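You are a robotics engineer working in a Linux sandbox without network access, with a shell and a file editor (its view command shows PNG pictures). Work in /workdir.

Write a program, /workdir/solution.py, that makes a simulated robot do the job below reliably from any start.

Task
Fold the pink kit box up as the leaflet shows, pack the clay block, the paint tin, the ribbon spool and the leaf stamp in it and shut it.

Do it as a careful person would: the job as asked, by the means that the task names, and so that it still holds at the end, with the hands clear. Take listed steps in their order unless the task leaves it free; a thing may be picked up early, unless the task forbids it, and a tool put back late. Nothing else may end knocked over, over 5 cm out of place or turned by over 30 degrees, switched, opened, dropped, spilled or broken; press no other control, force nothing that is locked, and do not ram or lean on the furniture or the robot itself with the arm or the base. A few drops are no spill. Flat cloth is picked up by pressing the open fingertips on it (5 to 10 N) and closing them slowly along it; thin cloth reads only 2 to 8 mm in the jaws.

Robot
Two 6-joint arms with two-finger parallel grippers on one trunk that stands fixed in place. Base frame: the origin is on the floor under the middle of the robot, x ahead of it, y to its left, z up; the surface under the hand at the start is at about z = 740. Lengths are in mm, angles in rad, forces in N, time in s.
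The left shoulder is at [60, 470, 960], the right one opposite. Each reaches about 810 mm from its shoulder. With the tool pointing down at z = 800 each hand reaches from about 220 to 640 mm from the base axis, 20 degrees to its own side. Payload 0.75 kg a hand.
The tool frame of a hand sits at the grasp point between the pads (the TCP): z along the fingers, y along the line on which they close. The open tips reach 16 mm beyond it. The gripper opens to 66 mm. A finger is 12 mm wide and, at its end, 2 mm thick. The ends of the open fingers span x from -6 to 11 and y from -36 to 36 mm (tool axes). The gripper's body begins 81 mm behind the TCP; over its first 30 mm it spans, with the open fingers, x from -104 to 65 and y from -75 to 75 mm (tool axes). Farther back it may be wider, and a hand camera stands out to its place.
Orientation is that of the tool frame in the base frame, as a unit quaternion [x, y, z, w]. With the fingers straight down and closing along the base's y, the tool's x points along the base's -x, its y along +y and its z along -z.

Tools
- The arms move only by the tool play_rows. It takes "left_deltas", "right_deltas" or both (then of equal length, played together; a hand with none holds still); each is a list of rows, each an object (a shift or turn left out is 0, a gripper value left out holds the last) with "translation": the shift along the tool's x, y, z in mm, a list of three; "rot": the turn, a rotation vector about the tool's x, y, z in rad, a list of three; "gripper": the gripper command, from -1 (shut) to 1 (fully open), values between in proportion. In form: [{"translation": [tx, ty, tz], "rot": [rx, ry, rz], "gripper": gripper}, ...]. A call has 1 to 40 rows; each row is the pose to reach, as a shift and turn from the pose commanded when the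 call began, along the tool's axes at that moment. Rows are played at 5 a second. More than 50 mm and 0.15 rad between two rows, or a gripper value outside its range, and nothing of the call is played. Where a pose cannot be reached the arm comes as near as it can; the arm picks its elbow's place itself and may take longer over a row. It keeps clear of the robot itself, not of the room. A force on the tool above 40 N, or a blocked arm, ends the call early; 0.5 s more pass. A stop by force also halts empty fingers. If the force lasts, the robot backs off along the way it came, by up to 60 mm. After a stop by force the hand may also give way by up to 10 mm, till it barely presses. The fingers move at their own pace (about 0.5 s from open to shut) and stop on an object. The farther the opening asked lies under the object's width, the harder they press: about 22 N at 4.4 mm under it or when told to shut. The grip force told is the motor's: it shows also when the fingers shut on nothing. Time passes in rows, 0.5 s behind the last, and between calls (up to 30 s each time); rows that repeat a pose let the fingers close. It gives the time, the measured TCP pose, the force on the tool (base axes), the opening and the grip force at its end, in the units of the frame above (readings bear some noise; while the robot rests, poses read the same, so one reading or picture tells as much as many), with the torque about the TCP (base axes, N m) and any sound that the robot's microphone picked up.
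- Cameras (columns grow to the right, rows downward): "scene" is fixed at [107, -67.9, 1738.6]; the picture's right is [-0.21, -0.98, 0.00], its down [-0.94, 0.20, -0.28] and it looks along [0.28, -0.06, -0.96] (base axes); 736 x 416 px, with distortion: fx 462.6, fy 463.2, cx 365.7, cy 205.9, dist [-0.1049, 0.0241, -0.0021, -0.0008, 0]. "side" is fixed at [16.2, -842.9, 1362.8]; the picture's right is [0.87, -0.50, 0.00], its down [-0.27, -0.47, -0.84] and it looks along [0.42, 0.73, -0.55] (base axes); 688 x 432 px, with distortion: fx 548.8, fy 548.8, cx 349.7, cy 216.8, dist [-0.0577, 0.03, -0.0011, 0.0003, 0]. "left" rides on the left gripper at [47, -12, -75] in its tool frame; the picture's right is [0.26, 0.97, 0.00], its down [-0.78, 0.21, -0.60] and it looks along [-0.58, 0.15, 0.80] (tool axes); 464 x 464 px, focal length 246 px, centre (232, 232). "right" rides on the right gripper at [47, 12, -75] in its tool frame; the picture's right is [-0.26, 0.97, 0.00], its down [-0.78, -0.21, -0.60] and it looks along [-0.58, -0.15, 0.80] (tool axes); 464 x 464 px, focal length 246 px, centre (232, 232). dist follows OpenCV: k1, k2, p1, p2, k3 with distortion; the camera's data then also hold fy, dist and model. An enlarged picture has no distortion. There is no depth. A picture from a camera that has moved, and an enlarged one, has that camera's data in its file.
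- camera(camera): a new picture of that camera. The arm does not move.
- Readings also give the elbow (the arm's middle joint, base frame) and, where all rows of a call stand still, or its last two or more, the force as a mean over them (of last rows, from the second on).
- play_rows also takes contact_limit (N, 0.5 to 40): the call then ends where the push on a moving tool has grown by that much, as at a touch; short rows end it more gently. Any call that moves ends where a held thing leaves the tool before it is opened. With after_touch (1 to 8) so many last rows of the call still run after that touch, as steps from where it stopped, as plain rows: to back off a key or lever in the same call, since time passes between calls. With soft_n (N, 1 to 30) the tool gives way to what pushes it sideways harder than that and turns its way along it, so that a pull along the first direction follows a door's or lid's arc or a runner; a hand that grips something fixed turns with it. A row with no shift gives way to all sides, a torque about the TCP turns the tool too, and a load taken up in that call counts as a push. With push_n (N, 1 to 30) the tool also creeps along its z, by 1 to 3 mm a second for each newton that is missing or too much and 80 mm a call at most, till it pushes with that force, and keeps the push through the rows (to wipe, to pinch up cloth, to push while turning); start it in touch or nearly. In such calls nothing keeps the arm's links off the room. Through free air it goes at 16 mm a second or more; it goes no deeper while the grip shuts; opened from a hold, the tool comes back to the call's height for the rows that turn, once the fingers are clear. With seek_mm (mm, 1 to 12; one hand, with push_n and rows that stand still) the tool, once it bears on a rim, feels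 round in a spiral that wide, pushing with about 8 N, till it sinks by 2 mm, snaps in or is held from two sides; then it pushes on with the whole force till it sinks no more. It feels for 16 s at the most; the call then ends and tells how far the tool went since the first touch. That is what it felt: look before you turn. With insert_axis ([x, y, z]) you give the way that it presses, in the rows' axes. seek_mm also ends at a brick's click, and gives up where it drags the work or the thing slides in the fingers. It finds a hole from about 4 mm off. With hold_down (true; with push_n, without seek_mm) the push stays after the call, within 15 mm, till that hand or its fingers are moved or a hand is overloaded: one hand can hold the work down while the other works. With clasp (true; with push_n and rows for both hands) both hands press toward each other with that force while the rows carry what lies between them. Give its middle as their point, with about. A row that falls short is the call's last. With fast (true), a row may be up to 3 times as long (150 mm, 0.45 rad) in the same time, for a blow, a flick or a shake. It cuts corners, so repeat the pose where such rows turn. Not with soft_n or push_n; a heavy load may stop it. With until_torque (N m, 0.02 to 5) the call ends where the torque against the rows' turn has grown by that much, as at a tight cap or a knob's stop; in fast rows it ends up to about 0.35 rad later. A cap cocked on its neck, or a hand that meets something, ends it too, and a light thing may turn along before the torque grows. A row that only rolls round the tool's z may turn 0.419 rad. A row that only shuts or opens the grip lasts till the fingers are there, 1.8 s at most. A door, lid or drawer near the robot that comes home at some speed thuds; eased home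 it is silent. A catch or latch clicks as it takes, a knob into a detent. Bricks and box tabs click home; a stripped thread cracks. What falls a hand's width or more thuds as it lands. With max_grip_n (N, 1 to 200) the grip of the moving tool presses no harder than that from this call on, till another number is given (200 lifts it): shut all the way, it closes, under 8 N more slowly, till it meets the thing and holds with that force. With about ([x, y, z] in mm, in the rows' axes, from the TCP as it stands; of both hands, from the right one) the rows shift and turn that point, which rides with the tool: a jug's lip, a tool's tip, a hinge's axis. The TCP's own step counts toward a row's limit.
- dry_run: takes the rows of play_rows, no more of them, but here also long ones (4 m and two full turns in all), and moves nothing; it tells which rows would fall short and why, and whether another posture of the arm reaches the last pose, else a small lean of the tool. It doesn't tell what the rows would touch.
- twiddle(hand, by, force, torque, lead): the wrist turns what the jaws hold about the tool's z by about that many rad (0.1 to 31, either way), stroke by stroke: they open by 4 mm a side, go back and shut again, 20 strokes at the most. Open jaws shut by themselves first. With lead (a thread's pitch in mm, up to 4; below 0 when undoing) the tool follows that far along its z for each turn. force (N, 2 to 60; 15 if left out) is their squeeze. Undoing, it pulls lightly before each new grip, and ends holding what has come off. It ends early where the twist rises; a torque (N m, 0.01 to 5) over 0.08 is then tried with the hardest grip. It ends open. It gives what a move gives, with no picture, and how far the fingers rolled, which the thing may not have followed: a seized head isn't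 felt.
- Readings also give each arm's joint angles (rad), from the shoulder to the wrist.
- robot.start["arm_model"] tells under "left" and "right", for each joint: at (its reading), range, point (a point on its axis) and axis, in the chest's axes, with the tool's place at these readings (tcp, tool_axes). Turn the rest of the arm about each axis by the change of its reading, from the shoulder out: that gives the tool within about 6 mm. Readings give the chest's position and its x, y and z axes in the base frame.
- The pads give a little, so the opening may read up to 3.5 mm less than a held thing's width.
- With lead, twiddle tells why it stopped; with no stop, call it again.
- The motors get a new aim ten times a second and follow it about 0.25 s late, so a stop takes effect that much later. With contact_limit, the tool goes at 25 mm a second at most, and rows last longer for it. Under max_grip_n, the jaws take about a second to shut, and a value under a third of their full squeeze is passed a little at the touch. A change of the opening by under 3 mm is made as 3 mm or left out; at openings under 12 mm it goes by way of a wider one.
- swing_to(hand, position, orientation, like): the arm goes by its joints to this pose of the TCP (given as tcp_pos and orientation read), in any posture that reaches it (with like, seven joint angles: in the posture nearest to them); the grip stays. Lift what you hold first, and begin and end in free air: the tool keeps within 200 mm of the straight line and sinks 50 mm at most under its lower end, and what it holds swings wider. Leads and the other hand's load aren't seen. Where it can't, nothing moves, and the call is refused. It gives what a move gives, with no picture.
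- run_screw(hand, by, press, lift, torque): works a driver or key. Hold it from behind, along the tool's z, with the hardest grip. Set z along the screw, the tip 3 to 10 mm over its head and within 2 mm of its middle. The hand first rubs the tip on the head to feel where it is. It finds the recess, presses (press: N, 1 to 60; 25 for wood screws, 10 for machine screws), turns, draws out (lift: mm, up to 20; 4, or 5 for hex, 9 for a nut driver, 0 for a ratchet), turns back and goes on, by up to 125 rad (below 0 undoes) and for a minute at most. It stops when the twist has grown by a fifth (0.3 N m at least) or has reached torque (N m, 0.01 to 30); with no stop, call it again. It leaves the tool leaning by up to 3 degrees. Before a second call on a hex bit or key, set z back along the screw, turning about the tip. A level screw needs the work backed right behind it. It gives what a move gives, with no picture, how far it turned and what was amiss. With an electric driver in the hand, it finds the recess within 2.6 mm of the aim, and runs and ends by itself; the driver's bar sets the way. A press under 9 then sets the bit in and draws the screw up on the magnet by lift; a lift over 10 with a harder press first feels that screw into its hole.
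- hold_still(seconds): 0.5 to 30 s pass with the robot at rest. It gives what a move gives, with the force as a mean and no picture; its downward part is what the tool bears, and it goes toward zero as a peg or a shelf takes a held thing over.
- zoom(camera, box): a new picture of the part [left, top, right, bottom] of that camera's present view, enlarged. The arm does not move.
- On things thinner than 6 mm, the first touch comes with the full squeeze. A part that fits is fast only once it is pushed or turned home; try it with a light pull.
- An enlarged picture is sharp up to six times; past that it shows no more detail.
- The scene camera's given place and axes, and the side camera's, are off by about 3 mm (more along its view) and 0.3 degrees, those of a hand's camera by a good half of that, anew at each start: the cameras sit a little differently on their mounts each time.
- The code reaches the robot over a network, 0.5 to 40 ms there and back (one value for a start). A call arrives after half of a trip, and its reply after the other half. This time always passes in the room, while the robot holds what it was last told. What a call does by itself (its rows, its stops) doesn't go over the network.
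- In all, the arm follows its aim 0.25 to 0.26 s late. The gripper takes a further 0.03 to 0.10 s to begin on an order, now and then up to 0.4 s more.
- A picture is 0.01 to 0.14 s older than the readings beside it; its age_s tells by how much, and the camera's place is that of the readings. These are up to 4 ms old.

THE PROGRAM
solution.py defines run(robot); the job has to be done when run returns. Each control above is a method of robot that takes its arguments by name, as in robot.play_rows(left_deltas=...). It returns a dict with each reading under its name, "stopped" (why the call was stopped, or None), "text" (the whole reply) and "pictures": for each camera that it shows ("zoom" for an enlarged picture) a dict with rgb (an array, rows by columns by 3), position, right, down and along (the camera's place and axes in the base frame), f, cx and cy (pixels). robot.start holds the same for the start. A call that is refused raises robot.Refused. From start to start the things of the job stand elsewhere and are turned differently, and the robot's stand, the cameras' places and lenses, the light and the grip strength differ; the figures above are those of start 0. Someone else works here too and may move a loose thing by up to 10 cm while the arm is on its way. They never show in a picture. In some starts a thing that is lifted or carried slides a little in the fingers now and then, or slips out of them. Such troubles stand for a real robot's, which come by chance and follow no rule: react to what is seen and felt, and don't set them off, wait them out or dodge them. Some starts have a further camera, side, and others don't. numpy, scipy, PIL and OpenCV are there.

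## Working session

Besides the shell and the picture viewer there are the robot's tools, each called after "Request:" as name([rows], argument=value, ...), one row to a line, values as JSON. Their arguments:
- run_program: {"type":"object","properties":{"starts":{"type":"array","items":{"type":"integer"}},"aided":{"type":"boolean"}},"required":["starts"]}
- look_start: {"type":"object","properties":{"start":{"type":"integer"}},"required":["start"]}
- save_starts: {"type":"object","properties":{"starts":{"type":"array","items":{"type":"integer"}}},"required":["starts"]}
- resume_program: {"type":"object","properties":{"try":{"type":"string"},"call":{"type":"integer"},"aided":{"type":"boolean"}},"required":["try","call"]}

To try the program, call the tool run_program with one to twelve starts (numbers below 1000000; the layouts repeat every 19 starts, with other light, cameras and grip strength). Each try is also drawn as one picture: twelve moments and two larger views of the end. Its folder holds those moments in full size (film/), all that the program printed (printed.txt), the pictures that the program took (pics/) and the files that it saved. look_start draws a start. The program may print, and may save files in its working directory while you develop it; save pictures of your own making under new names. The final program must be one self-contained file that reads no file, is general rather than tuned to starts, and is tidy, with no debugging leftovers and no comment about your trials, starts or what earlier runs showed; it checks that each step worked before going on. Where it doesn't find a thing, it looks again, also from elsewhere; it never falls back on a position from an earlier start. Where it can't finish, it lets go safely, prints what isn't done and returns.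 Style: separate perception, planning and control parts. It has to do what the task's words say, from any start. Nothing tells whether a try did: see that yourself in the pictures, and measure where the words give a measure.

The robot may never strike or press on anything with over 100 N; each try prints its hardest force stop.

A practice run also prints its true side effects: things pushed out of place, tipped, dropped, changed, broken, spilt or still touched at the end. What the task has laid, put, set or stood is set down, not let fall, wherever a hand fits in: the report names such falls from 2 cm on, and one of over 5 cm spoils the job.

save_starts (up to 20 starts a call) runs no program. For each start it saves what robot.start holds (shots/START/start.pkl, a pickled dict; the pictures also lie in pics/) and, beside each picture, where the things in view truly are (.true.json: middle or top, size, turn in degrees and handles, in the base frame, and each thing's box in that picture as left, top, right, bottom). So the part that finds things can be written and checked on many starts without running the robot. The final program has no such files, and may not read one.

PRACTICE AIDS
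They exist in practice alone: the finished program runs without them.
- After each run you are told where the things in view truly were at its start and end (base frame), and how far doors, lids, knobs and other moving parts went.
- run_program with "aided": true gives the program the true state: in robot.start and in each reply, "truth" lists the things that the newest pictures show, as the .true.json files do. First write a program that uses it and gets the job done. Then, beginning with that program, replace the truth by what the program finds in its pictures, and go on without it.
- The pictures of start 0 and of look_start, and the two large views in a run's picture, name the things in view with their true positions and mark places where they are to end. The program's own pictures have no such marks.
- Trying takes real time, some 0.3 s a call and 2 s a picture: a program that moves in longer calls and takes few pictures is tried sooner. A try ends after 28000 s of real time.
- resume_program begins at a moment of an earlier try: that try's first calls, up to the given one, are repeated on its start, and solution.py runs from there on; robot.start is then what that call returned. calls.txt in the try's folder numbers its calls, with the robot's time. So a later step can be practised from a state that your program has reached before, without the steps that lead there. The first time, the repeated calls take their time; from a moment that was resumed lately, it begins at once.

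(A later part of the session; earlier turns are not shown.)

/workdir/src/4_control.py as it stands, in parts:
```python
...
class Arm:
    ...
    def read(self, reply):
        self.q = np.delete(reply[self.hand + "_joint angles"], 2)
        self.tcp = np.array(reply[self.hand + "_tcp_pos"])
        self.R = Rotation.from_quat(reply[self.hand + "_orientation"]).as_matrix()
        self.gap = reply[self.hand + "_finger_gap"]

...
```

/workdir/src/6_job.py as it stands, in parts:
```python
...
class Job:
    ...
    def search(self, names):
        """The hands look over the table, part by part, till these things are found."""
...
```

Request:
run_program(starts=[1,2,3,4,10,11,12,13], aided=true)

```text
start 1: the program ran to its end; ended at 916 s after 387 calls; force stops 0; side effects: none; picture: runs/068_start1/film.png
truly, at the start (base frame, mm): pink kit box middle [297.0, -95.0, 741.0], turned 149.0 degrees; clay block middle [437.0, 120.0, 749.0], turned -75.0 degrees; pink kit box inside top [296.0, -96.0, 743.0], turned 149.0 degrees; paint tin middle [510.0, 2.0, 749.0], turned -108.0 degrees; ribbon spool middle [503.0, -208.0, 749.0], turned -155.0 degrees; leaf stamp middle [590.0, -127.0, 749.0], turned -83.0 degrees; pink kit box wall top middle [371.0, 28.0, 741.0], turned to -0.0 degrees (shut 90.0, open 0.0); pink kit box inner wall middle [385.0, 51.0, 741.0], turned to 0.0 degrees (shut 90.0, open 0.0); pink kit box front wall middle [357.0, 4.0, 741.0], turned to -0.0 degrees (shut 90.0, open 0.0); pink kit box right front ear middle [263.0, 63.0, 741.0], turned to -0.0 degrees (shut 90.0, open 0.0); pink kit box left front ear middle [452.0, -52.0, 741.0], turned to -0.0 degrees (shut 90.0, open 0.0); pink kit box right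 side middle [202.0, -37.0, 741.0], turned to 0.0 degrees (shut 90.0, open 0.0); pink kit box left back ear middle [331.0, -251.0, 741.0], turned to 0.0 degrees (shut 90.0, open 0.0); pink kit box left side middle [391.0, -152.0, 741.0], turned to 0.0 degrees (shut 90.0, open 0.0); pink kit box back wall middle [236.0, -194.0, 741.0], turned to -0.0 degrees (shut 90.0, open 0.0); pink kit box left lid wing middle [263.0, -343.0, 741.0], turned to 0.0 degrees (shut 90.0, open 0.0)
truly, at the end (base frame, mm): pink kit box middle [427.0, -5.0, 741.0], turned 159.0 degrees; clay block middle [400.0, 28.0, 752.0], turned 160.0 degrees; pink kit box inside top [426.0, -7.0, 743.0], turned 159.0 degrees; paint tin middle [451.0, -52.0, 752.0], turned -131.0 degrees; ribbon spool middle [379.0, -42.0, 752.0], turned 155.0 degrees; leaf stamp middle [477.0, 2.0, 752.0], turned -51.0 degrees; pink kit box right front ear middle [404.0, 98.0, 766.0], turned to 89.6 degrees (shut 90.0, open 0.0); leaflet middle [444.0, -499.0, 873.0], turned -137.0 degrees; pink kit box wall top middle [458.0, 77.0, 790.0], turned to 81.9 degrees (shut 90.0, open 0.0); pink kit box front wall middle [459.0, 81.0, 766.0], turned to 89.5 degrees (shut 90.0, open 0.0); pink kit box lid flap middle [455.0, 70.0, 772.0], turned to 87.9 degrees (shut 90.0, open 0.0); pink kit box inner wall middle [457.0, 74.0, 767.0], turned to 97.2 degrees (shut 90.0, open 0.0); pink kit box right side middle [346.0, 25.0, 766.0], turned to 89.5 degrees (shut 90.0, open 0.0); pink kit box right lid wing middle [349.0, 20.0, 772.0], turned to 89.2 degrees (shut 90.0, open 0.0); pink kit box left front ear middle [512.0, 57.0, 766.0], turned to 89.6 degrees (shut 90.0, open 0.0); pink kit box lid middle [425.0, -12.0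, 791.0], turned to 91.7 degrees (shut 90.0, open 0.0)
truly, parts that move: pink kit box wall top turns from 90 (shut) to 0 (open) degrees: -0 at the start, -0 to 98.3 on the way, 81.9 at the end; pink kit box inner wall turns from 90 (shut) to 0 (open) degrees: 0 at the start, 0 to 107.4 on the way, 97.2 at the end; pink kit box front wall turns from 90 (shut) to 0 (open) degrees: -0 at the start, -0.1 to 92.2 on the way, 89.5 at the end; pink kit box right front ear turns from 90 (shut) to 0 (open) degrees: -0 at the start, -0.2 to 95.3 on the way, 89.6 at the end; pink kit box left front ear turns from 90 (shut) to 0 (open) degrees: -0 at the start, -3.1 to 95 on the way, 89.6 at the end; pink kit box right side turns from 90 (shut) to 0 (open) degrees: 0 at the start, 0 to 131.3 on the way, 89.5 at the end; pink kit box left back ear turns from 90 (shut) to 0 (open) degrees: 0 at the start, -3.1 to 172 on the way, 93.1 at the end; pink kit box left side turns from 90 (shut) to 0 (open) degrees: 0 at the start, 0 to 135.7 on the way, 89.5 at the end
finished

start 2: the program ran to its end; ended at 970 s after 420 calls; force stops 1, the hardest at 41 N; side effects: none; picture: runs/068_start2/film.png
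truly, at the start (base frame, mm): pink kit box middle [280.0, -105.0, 741.0], turned 140.0 degrees; clay block middle [487.0, 77.0, 749.0], turned -51.0 degrees; pink kit box inside top [279.0, -106.0, 743.0], turned 140.0 degrees; paint tin middle [531.0, -36.0, 749.0], turned -168.0 degrees; ribbon spool middle [426.0, -257.0, 749.0], turned -105.0 degrees; leaf stamp middle [599.0, -121.0, 749.0], turned -129.0 degrees; leaflet middle [469.0, -500.0, 873.0], turned -143.0 degrees; pink kit box left side middle [364.0, -176.0, 741.0], turned to 0.0 degrees (shut 90.0, open 0.0); pink kit box left back ear middle [290.0, -264.0, 741.0], turned to 0.0 degrees (shut 90.0, open 0.0); pink kit box left front ear middle [440.0, -87.0, 741.0], turned to -0.0 degrees (shut 90.0, open 0.0); pink kit box right front ear middle [271.0, 56.0, 741.0], turned to -0.0 degrees (shut 90.0, open 0.0); pink kit box left lid wing middle [209.0, -345.0, 741.0], turned to 0.0 degrees (shut 90.0, open 0.0); pink kit box front wall middle [354.0, -16.0, 741.0], turned to -0.0 degrees (shut 90.0, open 0.0); pink kit box wall top middle [372.0, 4.0, 741.0], turned to -0.0 degrees (shut 90.0, open 0.0); pink kit box inner wall middle [390.0, 25.0, 741.0], turned to 0.0 degrees (shut 90.0, open 0.0); pink kit box right side middle [195.0, -33.0, 741.0], turned to 0.0 degrees (shut 90.0, open 0.0)
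truly, at the end (base frame, mm): pink kit box middle [429.0, -6.0, 741.0], turned 158.0 degrees; clay block middle [408.0, 26.0, 752.0], turned -22.0 degrees; pink kit box inside top [429.0, -8.0, 743.0], turned 158.0 degrees; paint tin middle [448.0, -51.0, 752.0], turned -157.0 degrees; ribbon spool middle [380.0, -40.0, 752.0], turned -127.0 degrees; leaf stamp middle [479.0, 3.0, 752.0], turned -142.0 degrees; pink kit box right front ear middle [409.0, 97.0, 766.0], turned to 89.6 degrees (shut 90.0, open 0.0); leaflet middle [469.0, -500.0, 873.0], turned -143.0 degrees; pink kit box wall top middle [462.0, 76.0, 790.0], turned to 88.7 degrees (shut 90.0, open 0.0); pink kit box front wall middle [464.0, 79.0, 766.0], turned to 89.4 degrees (shut 90.0, open 0.0); pink kit box lid flap middle [459.0, 69.0, 773.0], turned to 88.2 degrees (shut 90.0, open 0.0); pink kit box inner wall middle [461.0, 73.0, 766.0], turned to 90.5 degrees (shut 90.0, open 0.0); pink kit box right side middle [349.0, 26.0, 766.0], turned to 89.6 degrees (shut 90.0, open 0.0); pink kit box right lid wing middle [352.0, 22.0, 773.0], turned to 89.0 degrees (shut 90.0, open 0.0); pink kit box left front ear middle [516.0, 55.0, 766.0], turned to 89.6 degrees (shut 90.0, open 0.0); pink kit box lid middle [427.0, -12.0, 791.0], turned to 91.3 degrees (shut 90.0, open 0.0)
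truly, parts that move: pink kit box left side turns from 90 (shut) to 0 (open) degrees: 0 at the start, 0 to 137.2 on the way, 89.6 at the end; pink kit box left back ear turns from 90 (shut) to 0 (open) degrees: 0 at the start, -5.4 to 172 on the way, 93.6 at the end; pink kit box left front ear turns from 90 (shut) to 0 (open) degrees: -0 at the start, -5.5 to 91.8 on the way, 89.6 at the end; pink kit box right front ear turns from 90 (shut) to 0 (open) degrees: -0 at the start, -0.3 to 92 on the way, 89.6 at the end; pink kit box left lid wing turns from 90 (shut) to 0 (open) degrees: 0 at the start, 0 to 172 on the way, 90.2 at the end; pink kit box front wall turns from 90 (shut) to 0 (open) degrees: -0 at the start, -0.1 to 91.1 on the way, 89.4 at the end; pink kit box wall top turns from 90 (shut) to 0 (open) degrees: -0 at the start, -0 to 98.3 on the way, 88.7 at the end; pink kit box inner wall turns from 90 (shut) to 0 (open) degrees: 0 at the start, 0 to 107.4 on the way, 90.5 at the end
setting the paint tin aside: the paint tin is not where it was seen
folding the flap: a move ended early: stopped in row 12 (right hand): the force on the tool passed its limit at 41 N (the readings are from after the stop); the commanded pose is now the measured one
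finished

start 3: the program ran to its end; ended at 1048 s after 447 calls; force stops 0; side effects: none; picture: runs/068_start3/film.png
truly, at the start (base frame, mm): pink kit box middle [279.0, -139.0, 741.0], turned 154.0 degrees; clay block middle [431.0, 75.0, 749.0], turned -44.0 degrees; pink kit box inside top [278.0, -140.0, 743.0], turned 154.0 degrees; paint tin middle [527.0, 82.0, 749.0], turned -170.0 degrees; ribbon spool middle [533.0, -130.0, 749.0], turned -141.0 degrees; leaf stamp middle [554.0, -14.0, 749.0], turned -136.0 degrees; pink kit box left side middle [378.0, -188.0, 741.0], turned to 0.0 degrees (shut 90.0, open 0.0); pink kit box left front ear middle [430.0, -82.0, 741.0], turned to -0.0 degrees (shut 90.0, open 0.0); pink kit box left back ear middle [327.0, -291.0, 741.0], turned to 0.0 degrees (shut 90.0, open 0.0); pink kit box front wall middle [330.0, -35.0, 741.0], turned to -0.0 degrees (shut 90.0, open 0.0); pink kit box inner wall middle [355.0, 14.0, 741.0], turned to 0.0 degrees (shut 90.0, open 0.0); pink kit box back wall middle [228.0, -242.0, 741.0], turned to -0.0 degrees (shut 90.0, open 0.0); pink kit box wall top middle [343.0, -10.0, 741.0], turned to -0.0 degrees (shut 90.0, open 0.0); pink kit box right front ear middle [232.0, 16.0, 741.0], turned to -0.0 degrees (shut 90.0, open 0.0); pink kit box right side middle [180.0, -90.0, 741.0], turned to 0.0 degrees (shut 90.0, open 0.0); pink kit box left lid wing middle [268.0, -389.0, 741.0], turned to 0.0 degrees (shut 90.0, open 0.0)
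truly, at the end (base frame, mm): pink kit box middle [409.0, -26.0, 741.0], turned 154.0 degrees; clay block middle [391.0, 9.0, 752.0], turned 154.0 degrees; pink kit box inside top [409.0, -28.0, 743.0], turned 154.0 degrees; paint tin middle [424.0, -79.0, 752.0], turned 134.0 degrees; ribbon spool middle [359.0, -60.0, 752.0], turned -136.0 degrees; leaf stamp middle [461.0, -23.0, 752.0], turned -176.0 degrees; leaflet middle [418.0, -536.0, 873.0], turned -145.0 degrees; pink kit box right front ear middle [396.0, 78.0, 766.0], turned to 89.6 degrees (shut 90.0, open 0.0); pink kit box wall top middle [448.0, 54.0, 790.0], turned to 86.9 degrees (shut 90.0, open 0.0); pink kit box front wall middle [449.0, 57.0, 766.0], turned to 89.4 degrees (shut 90.0, open 0.0); pink kit box lid flap middle [444.0, 46.0, 772.0], turned to 87.8 degrees (shut 90.0, open 0.0); pink kit box inner wall middle [446.0, 50.0, 766.0], turned to 92.3 degrees (shut 90.0, open 0.0); pink kit box right side middle [331.0, 12.0, 766.0], turned to 89.5 degrees (shut 90.0, open 0.0); pink kit box right lid wing middle [333.0, 7.0, 772.0], turned to 88.0 degrees (shut 90.0, open 0.0); pink kit box left front ear middle [499.0, 29.0, 766.0], turned to 89.6 degrees (shut 90.0, open 0.0); pink kit box lid middle [406.0, -32.0, 790.0], turned to 91.8 degrees (shut 90.0, open 0.0)
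truly, parts that move: pink kit box left side turns from 90 (shut) to 0 (open) degrees: 0 at the start, 0 to 135.6 on the way, 89.5 at the end; pink kit box left front ear turns from 90 (shut) to 0 (open) degrees: -0 at the start, -2.8 to 95.4 on the way, 89.6 at the end; pink kit box left back ear turns from 90 (shut) to 0 (open) degrees: 0 at the start, -2.8 to 172 on the way, 92.9 at the end; pink kit box front wall turns from 90 (shut) to 0 (open) degrees: -0 at the start, -0.1 to 92.4 on the way, 89.4 at the end; pink kit box inner wall turns from 90 (shut) to 0 (open) degrees: 0 at the start, 0 to 107.5 on the way, 92.3 at the end; pink kit box back wall turns from 90 (shut) to 0 (open) degrees: -0 at the start, -0.4 to 24.7 on the way, 24.7 at the end; pink kit box wall top turns from 90 (shut) to 0 (open) degrees: -0 at the start, -0 to 98.2 on the way, 86.9 at the end; pink kit box right front ear turns from 90 (shut) to 0 (open) degrees: -0 at the start, -0 to 95.8 on the way, 89.6 at the end
finished

start 4: the program ran to its end; ended at 988 s after 415 calls; force stops 1, the hardest at 40 N; side effects: none; picture: runs/068_start4/film.png
truly, at the start (base frame, mm): pink kit box middle [283.0, -152.0, 741.0], turned 130.0 degrees; clay block middle [516.0, 105.0, 749.0], turned -56.0 degrees; pink kit box inside top [282.0, -153.0, 743.0], turned 130.0 degrees; paint tin middle [486.0, -10.0, 749.0], turned -144.0 degrees; ribbon spool middle [528.0, -137.0, 749.0], turned -140.0 degrees; leaf stamp middle [625.0, -89.0, 749.0], turned -121.0 degrees; leaflet middle [467.0, -459.0, 873.0], turned -134.0 degrees; pink kit box left side middle [353.0, -237.0, 741.0], turned to 0.0 degrees (shut 90.0, open 0.0); pink kit box left front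 ear middle [444.0, -162.0, 741.0], turned to -0.0 degrees (shut 90.0, open 0.0); pink kit box left back ear middle [265.0, -311.0, 741.0], turned to 0.0 degrees (shut 90.0, open 0.0); pink kit box right front ear middle [303.0, 8.0, 741.0], turned to -0.0 degrees (shut 90.0, open 0.0); pink kit box front wall middle [372.0, -78.0, 741.0], turned to -0.0 degrees (shut 90.0, open 0.0); pink kit box wall top middle [393.0, -61.0, 741.0], turned to -0.0 degrees (shut 90.0, open 0.0); pink kit box inner wall middle [414.0, -44.0, 741.0], turned to 0.0 degrees (shut 90.0, open 0.0); pink kit box back wall middle [194.0, -226.0, 741.0], turned to -0.0 degrees (shut 90.0, open 0.0); pink kit box right side middle [212.0, -67.0, 741.0], turned to 0.0 degrees (shut 90.0, open 0.0)
truly, at the end (base frame, mm): pink kit box middle [422.0, -11.0, 741.0], turned 155.0 degrees; clay block middle [400.0, 25.0, 752.0], turned -26.0 degrees; pink kit box inside top [421.0, -12.0, 743.0], turned 155.0 degrees; paint tin middle [470.0, -9.0, 752.0], turned -167.0 degrees; ribbon spool middle [430.0, -71.0, 752.0], turned -135.0 degrees; leaf stamp middle [377.0, -36.0, 752.0], turned -24.0 degrees; pink kit box right front ear middle [407.0, 94.0, 766.0], turned to 89.6 degrees (shut 90.0, open 0.0); leaflet middle [467.0, -459.0, 873.0], turned -134.0 degrees; pink kit box wall top middle [459.0, 69.0, 790.0], turned to 87.7 degrees (shut 90.0, open 0.0); pink kit box front wall middle [461.0, 72.0, 766.0], turned to 89.4 degrees (shut 90.0, open 0.0); pink kit box lid flap middle [456.0, 62.0, 774.0], turned to 88.3 degrees (shut 90.0, open 0.0); pink kit box inner wall middle [458.0, 66.0, 766.0], turned to 91.4 degrees (shut 90.0, open 0.0); pink kit box right side middle [343.0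, 26.0, 766.0], turned to 89.5 degrees (shut 90.0, open 0.0); pink kit box right lid wing middle [346.0, 21.0, 773.0], turned to 88.9 degrees (shut 90.0, open 0.0); pink kit box left front ear middle [511.0, 45.0, 766.0], turned to 89.6 degrees (shut 90.0, open 0.0); pink kit box lid middle [419.0, -17.0, 791.0], turned to 91.1 degrees (shut 90.0, open 0.0)
truly, parts that move: pink kit box left side turns from 90 (shut) to 0 (open) degrees: 0 at the start, 0 to 135.3 on the way, 89.6 at the end; pink kit box left front ear turns from 90 (shut) to 0 (open) degrees: -0 at the start, -2.4 to 96.3 on the way, 89.6 at the end; pink kit box left back ear turns from 90 (shut) to 0 (open) degrees: 0 at the start, -2.4 to 172 on the way, 93 at the end; pink kit box right front ear turns from 90 (shut) to 0 (open) degrees: -0 at the start, -0.3 to 96.4 on the way, 89.6 at the end; pink kit box front wall turns from 90 (shut) to 0 (open) degrees: -0 at the start, -0.1 to 92.5 on the way, 89.4 at the end; pink kit box wall top turns from 90 (shut) to 0 (open) degrees: -0 at the start, -0 to 98.3 on the way, 87.7 at the end; pink kit box inner wall turns from 90 (shut) to 0 (open) degrees: 0 at the start, 0 to 108.2 on the way, 91.4 at the end; pink kit box back wall turns from 90 (shut) to 0 (open) degrees: -0 at the start, -0.4 to 23.9 on the way, 23.8 at the end
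raising the left-hand wall: a move ended early: stopped in row 13 (right hand): the force on the tool passed its limit at 40 N (the readings are from after the stop); the commanded pose is now the measured one
finished

start 10: the program ran to its end; ended at 775 s after 326 calls; force stops 0; side effects: none; picture: runs/068_start10/film.png
truly, at the start (base frame, mm): pink kit box middle [317.0, -192.0, 741.0], turned 124.0 degrees; clay block middle [432.0, 104.0, 749.0], turned -62.0 degrees; pink kit box inside top [315.0, -193.0, 743.0], turned 124.0 degrees; paint tin middle [535.0, 40.0, 749.0], turned -97.0 degrees; ribbon spool middle [527.0, -194.0, 749.0], turned -135.0 degrees; leaf stamp middle [596.0, -161.0, 749.0], turned -142.0 degrees; pink kit box left side middle [378.0, -284.0, 741.0], turned to 0.0 degrees (shut 90.0, open 0.0); pink kit box right front ear middle [353.0, -35.0, 741.0], turned to -0.0 degrees (shut 90.0, open 0.0); pink kit box back wall middle [220.0, -256.0, 741.0], turned to 0.0 degrees (shut 90.0, open 0.0); pink kit box left back ear middle [282.0, -348.0, 741.0], turned to 0.0 degrees (shut 90.0, open 0.0); pink kit box front wall middle [413.0, -127.0, 741.0], turned to -0.0 degrees (shut 90.0, open 0.0); leaflet middle [393.0, -472.0, 873.0], turned -132.0 degrees; pink kit box left front ear middle [476.0, -218.0, 742.0], turned to 0.0 degrees (shut 90.0, open 0.0); pink kit box right side middle [255.0, -100.0, 741.0], turned to 0.0 degrees (shut 90.0, open 0.0); pink kit box wall top middle [436.0, -112.0, 741.0], turned to -0.0 degrees (shut 90.0, open 0.0); pink kit box inner wall middle [458.0, -97.0, 741.0], turned to -0.0 degrees (shut 90.0, open 0.0)
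truly, at the end (base frame, mm): pink kit box middle [501.0, 47.0, 742.0], turned 138.0 degrees; clay block middle [524.0, 244.0, 749.0], turned -91.0 degrees; pink kit box inside top [500.0, 45.0, 743.0], turned 138.0 degrees; paint tin middle [595.0, 194.0, 749.0], turned -66.0 degrees; ribbon spool middle [587.0, -264.0, 749.0], turned -166.0 degrees; leaf stamp middle [596.0, -161.0, 749.0], turned -142.0 degrees; leaflet middle [393.0, -472.0, 873.0], turned -132.0 degrees; pink kit box right side middle [437.0, 105.0, 766.0], turned to 89.1 degrees (shut 90.0, open 0.0); pink kit box right front ear middle [518.0, 151.0, 766.0], turned to 89.6 degrees (shut 90.0, open 0.0); pink kit box lid flap middle [277.0, -198.0, 742.0], turned to 0.5 degrees (shut 90.0, open 0.0); pink kit box right back ear middle [398.0, 23.0, 766.0], turned to 93.3 degrees (shut 90.0, open 0.0); pink kit box wall top middle [561.0, 112.0, 790.0], turned to 88.1 degrees (shut 90.0, open 0.0); pink kit box inner wall middle [558.0, 109.0, 766.0], turned to 91.1 degrees (shut 90.0, open 0.0); pink kit box front wall middle [563.0, 115.0, 766.0], turned to 89.4 degrees (shut 90.0, open 0.0); pink kit box left lid wing middle [421.0, -191.0, 742.0], turned to 0.5 degrees (shut 90.0, open 0.0); pink kit box lid middle [348.0, -120.0, 741.0], turned to 0.0 degrees (shut 90.0, open 0.0)
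truly, parts that move: pink kit box left side turns from 90 (shut) to 0 (open) degrees: 0 at the start, 0 to 137 on the way, 89.1 at the end; pink kit box right front ear turns from 90 (shut) to 0 (open) degrees: -0 at the start, -0 to 104.5 on the way, 89.6 at the end; pink kit box back wall turns from 90 (shut) to 0 (open) degrees: 0 at the start, -0.2 to 0.6 on the way, -0 at the end; pink kit box left back ear turns from 90 (shut) to 0 (open) degrees: 0 at the start, -4.2 to 172 on the way, 93.3 at the end; pink kit box front wall turns from 90 (shut) to 0 (open) degrees: -0 at the start, -0.1 to 95.2 on the way, 89.4 at the end; pink kit box left front ear turns from 90 (shut) to 0 (open) degrees: 0 at the start, -4.2 to 102.2 on the way, 89.6 at the end; pink kit box right side turns from 90 (shut) to 0 (open) degrees: 0 at the start, 0 to 129.2 on the way, 89.1 at the end; pink kit box wall top turns from 90 (shut) to 0 (open) degrees: -0 at the start, -0 to 98.2 on the way, 88.1 at the end
folding the left-hand wing: the card did not follow the left hand
folding the left-hand wing: the card did not follow the left hand
folding the left-hand wing: the card did not follow the left hand
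folding the left-hand wing did not work
FAILED in wing+ #326 t=775 box [391.6 326.5] 47.3 err [ 6.8 -1.  -0.7] wing+=36/33

start 11: the program ran to its end; ended at 949 s after 402 calls; force stops 0; side effects: none; picture: runs/068_start11/film.png
truly, at the start (base frame, mm): pink kit box middle [334.0, -234.0, 741.0], turned 155.0 degrees; clay block middle [505.0, 86.0, 749.0], turned -42.0 degrees; pink kit box inside top [333.0, -236.0, 743.0], turned 155.0 degrees; paint tin middle [425.0, 1.0, 749.0], turned -160.0 degrees; ribbon spool middle [527.0, -194.0, 749.0], turned -135.0 degrees; leaf stamp middle [558.0, -113.0, 749.0], turned -96.0 degrees; pink kit box inner wall middle [405.0, -80.0, 741.0], turned to 0.0 degrees (shut 90.0, open 0.0); leaflet middle [598.0, -358.0, 873.0], turned -130.0 degrees; pink kit box right front ear middle [283.0, -81.0, 741.0], turned to -0.0 degrees (shut 90.0, open 0.0); pink kit box wall top middle [394.0, -104.0, 741.0], turned to -0.0 degrees (shut 90.0, open 0.0); pink kit box front wall middle [382.0, -129.0, 741.0], turned to -0.0 degrees (shut 90.0, open 0.0); pink kit box left side middle [434.0, -281.0, 741.0], turned to 0.0 degrees (shut 90.0, open 0.0); pink kit box left back ear middle [385.0, -385.0, 741.0], turned to 0.0 degrees (shut 90.0, open 0.0); pink kit box back wall middle [285.0, -339.0, 741.0], turned to -0.0 degrees (shut 90.0, open 0.0); pink kit box left lid wing middle [328.0, -485.0, 741.0], turned to 0.0 degrees (shut 90.0, open 0.0); pink kit box left front ear middle [483.0, -174.0, 741.0], turned to -0.0 degrees (shut 90.0, open 0.0)
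truly, at the end (base frame, mm): pink kit box middle [423.0, -8.0, 741.0], turned 160.0 degrees; clay block middle [404.0, 29.0, 752.0], turned -19.0 degrees; pink kit box inside top [423.0, -9.0, 743.0], turned 160.0 degrees; paint tin middle [376.0, -38.0, 752.0], turned -89.0 degrees; ribbon spool middle [439.0, -59.0, 752.0], turned -125.0 degrees; leaf stamp middle [471.0, -5.0, 752.0], turned -140.0 degrees; pink kit box right front ear middle [399.0, 95.0, 766.0], turned to 89.6 degrees (shut 90.0, open 0.0); pink kit box wall top middle [453.0, 76.0, 790.0], turned to 81.5 degrees (shut 90.0, open 0.0); pink kit box front wall middle [454.0, 79.0, 766.0], turned to 89.5 degrees (shut 90.0, open 0.0); pink kit box lid flap middle [450.0, 68.0, 772.0], turned to 87.8 degrees (shut 90.0, open 0.0); pink kit box inner wall middle [452.0, 72.0, 767.0], turned to 97.6 degrees (shut 90.0, open 0.0); pink kit box right side middle [342.0, 22.0, 766.0], turned to 89.5 degrees (shut 90.0, open 0.0); pink kit box right lid wing middle [344.0, 17.0, 772.0], turned to 88.8 degrees (shut 90.0, open 0.0); pink kit box left front ear middle [507.0, 56.0, 766.0], turned to 89.6 degrees (shut 90.0, open 0.0); pink kit box lid middle [421.0, -14.0, 791.0], turned to 91.7 degrees (shut 90.0, open 0.0); leaflet middle [598.0, -358.0, 873.0], turned -130.0 degrees
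truly, parts that move: pink kit box inner wall turns from 90 (shut) to 0 (open) degrees: 0 at the start, 0 to 106.4 on the way, 97.6 at the end; pink kit box right front ear turns from 90 (shut) to 0 (open) degrees: -0 at the start, -0.2 to 94 on the way, 89.6 at the end; pink kit box wall top turns from 90 (shut) to 0 (open) degrees: -0 at the start, -0 to 98.2 on the way, 81.5 at the end; pink kit box front wall turns from 90 (shut) to 0 (open) degrees: -0 at the start, -0.1 to 91.8 on the way, 89.5 at the end; pink kit box left side turns from 90 (shut) to 0 (open) degrees: 0 at the start, 0 to 135.6 on the way, 89.6 at the end; pink kit box left back ear turns from 90 (shut) to 0 (open) degrees: 0 at the start, -2.7 to 172 on the way, 93.1 at the end; pink kit box back wall turns from 90 (shut) to 0 (open) degrees: -0 at the start, -0.5 to 22.4 on the way, 22.4 at the end; pink kit box left lid wing turns from 90 (shut) to 0 (open) degrees: 0 at the start, 0 to 172 on the way, 89.8 at the end
finished

start 12: the program ran to its end; ended at 962 s after 409 calls; force stops 0; side effects: none; picture: runs/068_start12/film.png
truly, at the start (base frame, mm): pink kit box middle [298.0, -121.0, 741.0], turned 138.0 degrees; clay block middle [452.0, 87.0, 749.0], turned -83.0 degrees; pink kit box inside top [297.0, -122.0, 743.0], turned 138.0 degrees; paint tin middle [582.0, 45.0, 749.0], turned -165.0 degrees; ribbon spool middle [550.0, -205.0, 749.0], turned -110.0 degrees; leaf stamp middle [603.0, -141.0, 749.0], turned -82.0 degrees; pink kit box right front ear middle [295.0, 40.0, 741.0], turned to -0.0 degrees (shut 90.0, open 0.0); pink kit box inner wall middle [413.0, 5.0, 741.0], turned to 0.0 degrees (shut 90.0, open 0.0); pink kit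 box wall top middle [394.0, -15.0, 741.0], turned to -0.0 degrees (shut 90.0, open 0.0); pink kit box front wall middle [376.0, -35.0, 741.0], turned to -0.0 degrees (shut 90.0, open 0.0); pink kit box right side middle [216.0, -47.0, 741.0], turned to 0.0 degrees (shut 90.0, open 0.0); pink kit box left front ear middle [459.0, -108.0, 741.0], turned to -0.0 degrees (shut 90.0, open 0.0); pink kit box left side middle [381.0, -195.0, 741.0], turned to 0.0 degrees (shut 90.0, open 0.0); pink kit box back wall middle [221.0, -207.0, 741.0], turned to -0.0 degrees (shut 90.0, open 0.0); pink kit box left back ear middle [303.0, -281.0, 741.0], turned to 0.0 degrees (shut 90.0, open 0.0); pink kit box lid middle [147.0, -289.0, 741.0], turned to 0.0 degrees (shut 90.0, open 0.0)
truly, at the end (base frame, mm): pink kit box middle [420.0, -12.0, 741.0], turned 156.0 degrees; clay block middle [399.0, 23.0, 752.0], turned -23.0 degrees; pink kit box inside top [420.0, -14.0, 743.0], turned 156.0 degrees; paint tin middle [434.0, -63.0, 752.0], turned 171.0 degrees; ribbon spool middle [370.0, -45.0, 752.0], turned -132.0 degrees; leaf stamp middle [474.0, 3.0, 752.0], turned -84.0 degrees; leaflet middle [413.0, -467.0, 873.0], turned -133.0 degrees; pink kit box right front ear middle [403.0, 92.0, 766.0], turned to 89.6 degrees (shut 90.0, open 0.0); pink kit box wall top middle [456.0, 69.0, 790.0], turned to 86.7 degrees (shut 90.0, open 0.0); pink kit box front wall middle [457.0, 72.0, 766.0], turned to 89.4 degrees (shut 90.0, open 0.0); pink kit box lid flap middle [453.0, 61.0, 773.0], turned to 88.0 degrees (shut 90.0, open 0.0); pink kit box inner wall middle [454.0, 65.0, 766.0], turned to 92.4 degrees (shut 90.0, open 0.0); pink kit box right side middle [341.0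, 23.0, 766.0], turned to 89.6 degrees (shut 90.0, open 0.0); pink kit box right lid wing middle [344.0, 18.0, 772.0], turned to 89.5 degrees (shut 90.0, open 0.0); pink kit box left front ear middle [508.0, 46.0, 766.0], turned to 89.6 degrees (shut 90.0, open 0.0); pink kit box lid middle [418.0, -19.0, 791.0], turned to 91.5 degrees (shut 90.0, open 0.0)
truly, parts that move: pink kit box right front ear turns from 90 (shut) to 0 (open) degrees: -0 at the start, -0.1 to 95.2 on the way, 89.6 at the end; pink kit box inner wall turns from 90 (shut) to 0 (open) degrees: 0 at the start, 0 to 106.9 on the way, 92.4 at the end; pink kit box wall top turns from 90 (shut) to 0 (open) degrees: -0 at the start, -0 to 98.3 on the way, 86.7 at the end; pink kit box front wall turns from 90 (shut) to 0 (open) degrees: -0 at the start, -0.1 to 92.1 on the way, 89.4 at the end; pink kit box right side turns from 90 (shut) to 0 (open) degrees: 0 at the start, 0 to 130.1 on the way, 89.6 at the end; pink kit box left front ear turns from 90 (shut) to 0 (open) degrees: -0 at the start, -3.7 to 94.4 on the way, 89.6 at the end; pink kit box left side turns from 90 (shut) to 0 (open) degrees: 0 at the start, 0 to 136.3 on the way, 89.6 at the end; pink kit box back wall turns from 90 (shut) to 0 (open) degrees: -0 at the start, -0.5 to 24.3 on the way, 24.3 at the end
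finished

start 13: the program ran to its end; ended at 981 s after 418 calls; force stops 0; side effects: none; picture: runs/068_start13/film.png
truly, at the start (base frame, mm): pink kit box middle [323.0, -135.0, 741.0], turned 116.0 degrees; clay block middle [448.0, 70.0, 749.0], turned -51.0 degrees; pink kit box inside top [321.0, -135.0, 743.0], turned 116.0 degrees; paint tin middle [540.0, 21.0, 749.0], turned -157.0 degrees; ribbon spool middle [581.0, -250.0, 749.0], turned -159.0 degrees; leaf stamp middle [598.0, -63.0, 749.0], turned -144.0 degrees; pink kit box left side middle [372.0, -234.0, 741.0], turned to 0.0 degrees (shut 90.0, open 0.0); pink kit box left front ear middle [477.0, -182.0, 741.0], turned to -0.0 degrees (shut 90.0, open 0.0); pink kit box left back ear middle [268.0, -285.0, 741.0], turned to 0.0 degrees (shut 90.0, open 0.0); pink kit box front wall middle [427.0, -83.0, 741.0], turned to -0.0 degrees (shut 90.0, open 0.0); pink kit box wall top middle [451.0, -71.0, 741.0], turned to -0.0 degrees (shut 90.0, open 0.0); pink kit box inner wall middle [475.0, -59.0, 741.0], turned to 0.0 degrees (shut 90.0, open 0.0); pink kit box back wall middle [219.0, -186.0, 741.0], turned to -0.0 degrees (shut 90.0, open 0.0); pink kit box right front ear middle [379.0, 16.0, 741.0], turned to -0.0 degrees (shut 90.0, open 0.0); leaflet middle [420.0, -500.0, 873.0], turned -147.0 degrees; pink kit box right side middle [274.0, -35.0, 741.0], turned to 0.0 degrees (shut 90.0, open 0.0)
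truly, at the end (base frame, mm): pink kit box middle [428.0, -8.0, 741.0], turned 159.0 degrees; clay block middle [408.0, 31.0, 752.0], turned -20.0 degrees; pink kit box inside top [427.0, -9.0, 743.0], turned 159.0 degrees; paint tin middle [447.0, -58.0, 752.0], turned -177.0 degrees; ribbon spool middle [378.0, -42.0, 752.0], turned 1.0 degrees; leaf stamp middle [478.0, 5.0, 752.0], turned -141.0 degrees; leaflet middle [420.0, -500.0, 873.0], turned -147.0 degrees; pink kit box right front ear middle [406.0, 95.0, 766.0], turned to 89.6 degrees (shut 90.0, open 0.0); pink kit box wall top middle [459.0, 75.0, 790.0], turned to 88.3 degrees (shut 90.0, open 0.0); pink kit box front wall middle [461.0, 78.0, 766.0], turned to 89.4 degrees (shut 90.0, open 0.0); pink kit box lid flap middle [456.0, 67.0, 772.0], turned to 87.9 degrees (shut 90.0, open 0.0); pink kit box inner wall middle [458.0, 72.0, 766.0], turned to 90.9 degrees (shut 90.0, open 0.0); pink kit box right side middle [347.0, 23.0, 766.0], turned to 89.6 degrees (shut 90.0, open 0.0); pink kit box right lid wing middle [350.0, 18.0, 772.0], turned to 91.1 degrees (shut 90.0, open 0.0); pink kit box left front ear middle [513.0, 55.0, 766.0], turned to 89.6 degrees (shut 90.0, open 0.0); pink kit box lid middle [425.0, -14.0, 791.0], turned to 91.7 degrees (shut 90.0, open 0.0)
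truly, parts that move: pink kit box left side turns from 90 (shut) to 0 (open) degrees: 0 at the start, 0 to 135 on the way, 89.6 at the end; pink kit box left front ear turns from 90 (shut) to 0 (open) degrees: -0 at the start, -1.4 to 93.5 on the way, 89.6 at the end; pink kit box left back ear turns from 90 (shut) to 0 (open) degrees: 0 at the start, -1.4 to 172 on the way, 93.2 at the end; pink kit box front wall turns from 90 (shut) to 0 (open) degrees: -0 at the start, -0.1 to 91.7 on the way, 89.4 at the end; pink kit box wall top turns from 90 (shut) to 0 (open) degrees: -0 at the start, -0 to 98.3 on the way, 88.3 at the end; pink kit box inner wall turns from 90 (shut) to 0 (open) degrees: 0 at the start, 0 to 107.4 on the way, 90.9 at the end; pink kit box back wall turns from 90 (shut) to 0 (open) degrees: -0 at the start, -0.6 to 24.3 on the way, 24.3 at the end; pink kit box right front ear turns from 90 (shut) to 0 (open) degrees: -0 at the start, -0.1 to 93.8 on the way, 89.6 at the end
raising the front wall: the left hand does not see the box where it lay
finished
```

```bash
cd /workdir; cp -r src old/src_068; cat rl.sh; grep -n "STAGE\|cpu" runs/068_start10/log.txt | tail -4 | cut -c1-150; sed -n '/STAGE wing+/,$p' runs/068_start10/log.txt | grep -v "^thing\|^  try\|^plans" | sed 's/side-=89 side+=89 frontE-=90 frontE+=90 backE-=9. backE+=9. front=.. top=.. inner=..//' | cut -c1-210 | head -70
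```

```text
#!/bin/bash
# rl.sh run from-pattern : compact log of one hand's moves (H=left|right)
d=$(ls -d /workdir/runs/*$1 | tail -1); o=${O:-right}
awk "/$2/,/${3:-ZZZ}/" $d/log.txt | grep -v "try\|^thing\|^plans" | sed -E "s/  */ /g; s/\[ /[/g; s/ $o n=[0-9]+ tip \[[^]]*\] z[-0-9.]+ miss \[[^]]*\] gap [-0-9.]+ (F[-0-9,]+) g[-0-9]+/ |\1/; s/(left|right) n=[0-9]+ tip //; s/frontE/E/g; s/a move ended early: stopped in//; s/; the comm.*//; s/\.[0-9]([] ])/\1/g" | cut -c1-${W:-130}
450:bear- cpu5 #248 t=597 box [231.2 294.2] 46.6 err [ 8.5  0.5 -0.4] backE-=92/94
451:STAGE bear+
493:bear+ cpu8 #267 t=642 box [398.6 313.7] 45.9 err [ 7.7 -1.  -0.1] backE+=92/94
494:STAGE wing+
STAGE wing+
pair ('left', {'along': -21, 'lean': -15, 'flip': -1, 'name': 'wing+', 'twist': -1, 'size': (41.3, 160, 31), 'last': 170}) ('right', {'closing': 45, 'pitch': 40, 'lean': 0, 'flip': 1, 'spot': [-225, -26], 'forc
#268 right n=13 tip [177.2 342.6] z64.7 miss [ 1.7  2.7 -0.1] gap 0.0 F-6,0,4 g18 
#269 left n=11 tip [194.4 216.3] z67.6 miss [-2.2  0.5 -0.7] gap 65.5 F4,9,0 g0 
look left 494 0.9 sur 0.3 [-0.1  0.1  0.2] [0. 0. 0.] [ 0.1 -0.3  0. ] 
#271 right n=9 tip [172.9 344.4] z5.1 miss [-0.3 -1.2  2.4] gap 0.0 F-0,-0,22 g18 
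#272 left n=10 tip [196.6 227.9] z2.0 miss [ 2.4 -0.7 -0.3] gap 66.1 F2,19,-3 g1 right n=10 tip [172.9 344.8] z5.0 miss [ 0.  -1.5  2.3] gap 0.0 F-0,-7,22 g18 
#273 left n=18 tip [188.9 237.1] z41.3 miss [ 3.9 -2.7  5.6] gap 66.1 F-0,8,-5 g0 right n=18 tip [172.6 347.2] z4.9 miss [ 1.5 -3.4  2.2] gap 0.0 F-1,-5,26 g18  wing+=45
shows True {'wing+': 32} [2130, 2106, 2026, 1702, 1352, 906, 359]
#275 left n=19 tip [197.3 257.2] z2.1 miss [ 2.   4.8 -6.2] gap 0.0 F0,-4,15 g17 right n=19 tip [172.7 347.1] z4.9 miss [ 1.5 -3.2  2.1] gap 0.0 F-2,-2,23 g18  wing+=33
#276 left n=1 tip [197.9 254.5] z2.7 miss [ 0.9  6.7 -8.7] gap 0.0 F-2,-10,2 g17 right n=1 tip [172.7 346.9] z4.9 miss [ 1.4 -3.1  2.1] gap 0.0 F-3,-3,25 g18  wing+=33
#277 left n=1 tip [198.  253.1] z2.4 miss [  0.3   7.5 -11.6] gap 0.0 F-2,-11,1 g17 right n=1 tip [172.7 346.9] z4.9 miss [ 1.4 -3.1  2.2] gap 0.0 F-4,-2,26 g18  wing+=33
#278 left n=9 tip [192.5 233.1] z68.1 miss [ 1.3 -0.7  1.3] gap 0.0 F-0,-1,-3 g17 right n=9 tip [172.8 346.9] z5.0 miss [ 1.4 -3.1  2.3] gap 0.0 F-2,0,24 g18  wing+=33
#279 right n=11 tip [174.5 346.9] z74.5 miss [1.3 1.1 0.5] gap 0.0 F-2,0,-5 g17  wing+=33
chose True 4 {'wing+': 32}
#282 left n=11 tip [439.6  26.6] z171.0 miss [-0.3  2.1  1. ] gap 65.5 F1,-6,-2 g0  wing+=33
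#283 right n=13 tip [-87.1 452.3] z241.1 miss [-1.9 -1.4  1.1] gap 65.5 F6,-1,1 g0  wing+=33
chose True 5 {'wing+': 33}
pair ('left', {'along': -21, 'lean': -15, 'flip': -1, 'name': 'wing+', 'twist': -1, 'size': (41.3, 160, 31), 'last': 170}) ('right', {'closing': 45, 'pitch': 40, 'lean': 0, 'flip': 1, 'spot': [-225, -26], 'forc
#285 right n=13 tip [176.2 344.6] z66.0 miss [1.6 1.2 1.2] gap 0.0 F-5,-0,2 g17  wing+=33
#286 left n=11 tip [196.4 218.6] z69.4 miss [-0.5  0.6  1.1] gap 65.5 F3,8,2 g0  wing+=33
look left 482 0.89 sur 1.7 [-0.3  0.8  0.4] [ 0.   0.  -0.1] [-0.4 -0.2  0.2  0.4] 
#288 right n=9 tip [171.4 346.4] z4.6 miss [-0.7 -2.8  1.9] gap 0.0 F-2,-1,25 g17  wing+=33
#289 left n=10 tip [203.9 239.7] z6.5 miss [14.8 -3.2  4.2] gap 65.8 F0,0,-4 g1 right n=10 tip [171.4 346.6] z4.5 miss [-0.7 -2.9  1.7] gap 0.0 F-5,-5,28 g17  wing+=37
#290 left n=19 tip [192.6 248.4] z42.6 miss [10.  -4.   6.8] gap 66.1 F-1,3,-9 g1 right n=19 tip [171.5 346.5] z4.6 miss [-0.6 -2.7  1.9] gap 0.0 F-2,-5,25 g18  wing+=61
shows False {'wing+': 32} [2169, 2182, 2201, 2241, 2262, 2286, 2312]
#292 left n=7 tip [193.2 248.8] z75.3 miss [0.8 0.2 1.3] gap 65.5 F-1,-0,-3 g0  wing+=33
#293 right n=12 tip [173.1 347.9] z75.4 miss [2.1 0.2 1.4] gap 28.0 F-1,1,-4 g0  wing+=33
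chose True 4 {'wing+': 36}
#296 left n=11 tip [440.2  25.9] z172.5 miss [-0.3  3.   2.5] gap 65.5 F1,-6,-2 g0  wing+=33
#297 right n=13 tip [-87.  452.4] z240.2 miss [-1.6 -1.4  0.2] gap 65.8 F5,-2,1 g0  wing+=33
chose True 5 {'wing+': 36}
pair ('left', {'along': -21, 'lean': -15, 'flip': -1, 'name': 'wing+', 'twist': -1, 'size': (41.3, 160, 31), 'last': 170}) ('right', {'closing': 45, 'pitch': 40, 'lean': 0, 'flip': 1, 'spot': [-225, -26], 'forc
#299 right n=13 tip [173.  349.1] z66.1 miss [0.2 1.2 1.3] gap 0.0 F-5,1,2 g17  wing+=33
#300 left n=11 tip [194.6 224.6] z68.3 miss [ 0.9  1.  -0. ] gap 65.5 F4,9,0 g0  wing+=33
look left 521 0.96 sur 1.8 [-0.2  0.9  0.3] [-0.  -0.  -0.1] [-0.5 -0.3  0.2 -0. ] 
#302 right n=9 tip [169.4 351.2] z4.5 miss [-1.  -2.1  1.8] gap 0.0 F-4,1,23 g18  wing+=33
#303 left n=10 tip [201.3 244.7] z5.8 miss [15.  -2.6  3.5] gap 65.8 F-0,2,-4 g1 right n=10 tip [169.2 351.3] z4.5 miss [-1.  -2.3  1.8] gap 0.0 F-2,-4,24 g18  wing+=35
#304 left n=19 tip [190.7 253.5] z42.5 miss [10.7 -3.   6.7] gap 66.1 F-1,3,-9 g1 right n=19 tip [169.2 351.2] z4.5 miss [-1.1 -2.2  1.8] gap 0.0 F-0,-4,22 g17  wing+=60
shows False {'wing+': 32} [1923, 1967, 2019, 2130, 2199, 2260, 2317]
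#306 left n=7 tip [192.1 254.5] z74.4 miss [1.8 0.4 0.4] gap 65.5 F-1,-0,-4 g0  wing+=33
#307 right n=12 tip [168.3 352.4] z73.7 miss [ 0.2 -1.5 -0.3] gap 28.0 F-0,1,-5 g0  wing+=33
chose True 4 {'wing+': 36}
#310 left n=11 tip [439.9  28.3] z172.2 miss [1.1 1.  2.2] gap 65.5 F1,-7,-1 g0  wing+=33
#311 right n=13 tip [-88.7 451.9] z239.6 miss [-3.2 -2.2 -0.3] gap 66.1 F6,-2,0 g0  wing+=33
chose True 5 {'wing+': 36}
pair ('left', {'along': -21, 'lean': -15, 'flip': -1, 'name': 'wing+', 'twist': -1, 'size': (41.3, 160, 31), 'last': 170}) ('right', {'closing': 45, 'pitch': 40, 'lean': 0, 'flip': 1, 'spot': [-225, -26], 'forc
#313 right n=13 tip [172.2 356.3] z65.4 miss [2.2 1.  0.7] gap 0.0 F-5,0,3 g17  wing+=33
#314 left n=11 tip [189.3 232. ] z68.5 miss [ 0.8 -1.8  0.2] gap 65.5 F4,10,0 g0  wing+=33
look left 530 0.98 sur 1.6 [-0.   0.7  0.4] [-0.  -0.  -0.1] [-0.5 -0.2  0.2  0.1] 
#316 right n=9 tip [166.9 357.3] z4.6 miss [-0.9 -2.8  1.9] gap 0.0 F-4,-0,22 g17  wing+=33
#317 left n=10 tip [196.4 251.9] z7.4 miss [15.1 -5.1  5.1] gap 66.1 F-1,4,-2 g0 right n=10 tip [166.8 357.4] z4.5 miss [-0.9 -3.   1.7] gap 0.0 F-1,-4,24 g18  wing+=39
#318 left n=19 tip [187.5 259.1] z42.1 miss [10.7 -3.2  6.3] gap 66.1 F-0,3,-8 g1 right n=19 tip [166.9 357.4] z4.5 miss [-0.9 -2.9  1.7] gap 0.0 F-3,-4,23 g17  wing+=60
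shows False {'wing+': 32} [1999, 2049, 2096, 2205, 2274, 2339, 2399]
#320 left n=7 tip [188.3 260.7] z73.5 miss [ 1.8 -0.5 -0.6] gap 65.5 F0,1,-3 g0  wing+=33
#321 right n=12 tip [168.1 356.2] z74.7 miss [0.1 1.8 0.7] gap 28.0 F-1,1,-4 g0  wing+=33
chose True 4 {'wing+': 36}
#324 left n=11 tip [439.3  27.9] z170.1 miss [0.4 0.9 0.1] gap 65.5 F1,-7,-2 g0  wing+=33
#325 right n=13 tip [-85.6 454.1] z240.3 miss [ 0.6 -1.6  0.3] gap 66.1 F5,-1,0 g0  wing+=33
chose True 5 {'wing+': 36}
```

```bash
cd /workdir && cat > tmp/t_lift.py <<'E'
import re,glob,sys
for stage,key in (('side-','side-'),('side+','side+'),('wing+','wing+'),('wing-','wing-'),('flap','flap')):
    print('==',stage)
    for run in sorted(glob.glob(sys.argv[1])):
        t=open(run+'/log.txt').read()
        if 'STAGE '+stage+'\n' not in t: continue
        t=t.split('STAGE '+stage+'\n')[1].split('STAGE')[0].split('\n')
        out=[]
        for i,l in enumerate(t):
            if l.startswith('pair'): h=re.match(r"pair \('(\w+)'",l).group(1)
            if l.startswith('shows'):
                g=lambda l:re.search(h+r' n=\d+ tip \[[^]]*\] z(\S+) miss \[([^]]*)\]',l)
                a=lambda l:(re.findall(re.escape(key)+r'=(\d+)',l) or ['0'])[0]
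                nx=[x for x in t[i+1:i+3] if x.startswith('#')][0]
                out.append('%s z%s dz%s a%s %s'%(l[6],g(t[i-1]).group(1),g(t[i-1]).group(2).split()[2],a(t[i-1]),'STOP' if 'STOP' in t[i+1] else ''))
        print(run[5:].replace('_start','_'),h[0],' ; '.join(out[:2]),end=' | ')
    print()
E
python3 tmp/t_lift.py 'runs/06[78]_start*'
```

```text
== side-
067_0 r T z42.6 dz3.3 a39  | 067_5 r T z42.2 dz2.9 a32  | 067_6 r T z42.5 dz3.3 a31  | 067_7 r T z41.5 dz2.2 a35  | 067_8 r T z45.4 dz6.1 a38  | 067_9 r T z42.3 dz3. a33  | 068_1 r T z42.6 dz3.3 a32  | 068_10 r T z43.0 dz3.7 a34  | 068_11 r T z40.7 dz1.5 a39  | 068_12 r T z43.4 dz4.1 a36  | 068_13 r T z40.1 dz0.9 a31  | 068_2 r T z42.2 dz2.9 a32  | 068_3 r T z40.9 dz1.6 a31  | 068_4 r T z42.8 dz3.5 a34  | 
== side+
067_0 l T z46.4 dz7.1 a45  | 067_5 l T z40.8 dz1.5 a35  | 067_6 l T z29.7 dz-9.5 a14  | 067_7 l T z43.9 dz4.6 a41  | 067_8 l T z23.3 dz-16. a11 STOP ; T z23.8 dz-15.4 a12  | 067_9 l T z45.3 dz6. a41  | 068_1 l T z37.6 dz-1.7 a28  | 068_10 l T z47.4 dz8.1 a46  | 068_11 l T z45.3 dz6. a45  | 068_12 l T z46.9 dz7.6 a45  | 068_13 l T z42.6 dz3.4 a37  | 068_2 l T z46.9 dz7.6 a43  | 068_3 l T z43.5 dz4.3 a39  | 068_4 l T z45.3 dz6. a42  | 
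== wing+
067_0 l T z38.5 dz2.7 a39  | 067_5 l T z23.5 dz-12.2 a15  | 067_6 l T z27.4 dz-8.3 a15  | 067_7 l T z20.7 dz-15. a10  | 067_8 l T z22.9 dz-12.8 a11  | 067_9 l T z34.0 dz-1.7 a30  | 068_1 l T z28.8 dz-6.9 a21  | 068_10 l T z41.3 dz5.6 a45  ; F z42.6 dz6.8 a61  | 068_11 l T z42.2 dz6.5 a47  | 068_12 l T z42.1 dz6.3 a44  ; T z42.2 dz6.5 a61  | 068_13 l T z22.2 dz-13.6 a10  | 068_2 l T z44.3 dz8.6 a49  | 068_3 l T z23.0 dz-12.8 a13  | 068_4 l T z28.1 dz-7.7 a19  | 
== wing-
067_0 r T z37.3 dz1.5 a32  | 067_5 r T z36.2 dz0.4 a29  | 067_6 r T z35.8 dz0.1 a28  | 067_7 r T z35.9 dz0.2 a30  | 067_8 r T z39.1 dz3.4 a35  | 067_9 r T z38.9 dz3.2 a35  | 068_1 r T z39.5 dz3.7 a34  | 068_11 r T z36.3 dz0.6 a30  | 068_12 r T z38.0 dz2.3 a33  | 068_13 r T z37.9 dz2.2 a34  | 068_2 r T z38.1 dz2.4 a30  | 068_3 r T z37.6 dz1.9 a32  | 068_4 r T z38.1 dz2.4 a33  | 
== flap
067_0 r T z40.6 dz5.5 a46  | 067_5 r T z40.5 dz5.5 a43  | 067_6 r T z41.9 dz6.9 a44  | 067_7 r T z41.8 dz6.7 a48  | 067_8 r T z42.6 dz7.6 a46  | 067_9 r T z41.9 dz6.9 a50  | 068_1 r T z42.2 dz7.2 a48  | 068_11 r T z39.9 dz4.9 a46  | 068_12 r T z42.4 dz7.3 a47  | 068_13 r T z41.2 dz6.2 a46  | 068_2 r T z41.4 dz6.4 a46  | 068_3 r T z40.4 dz5.3 a48  | 068_4 r T z42.0 dz7. a46  | 
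```

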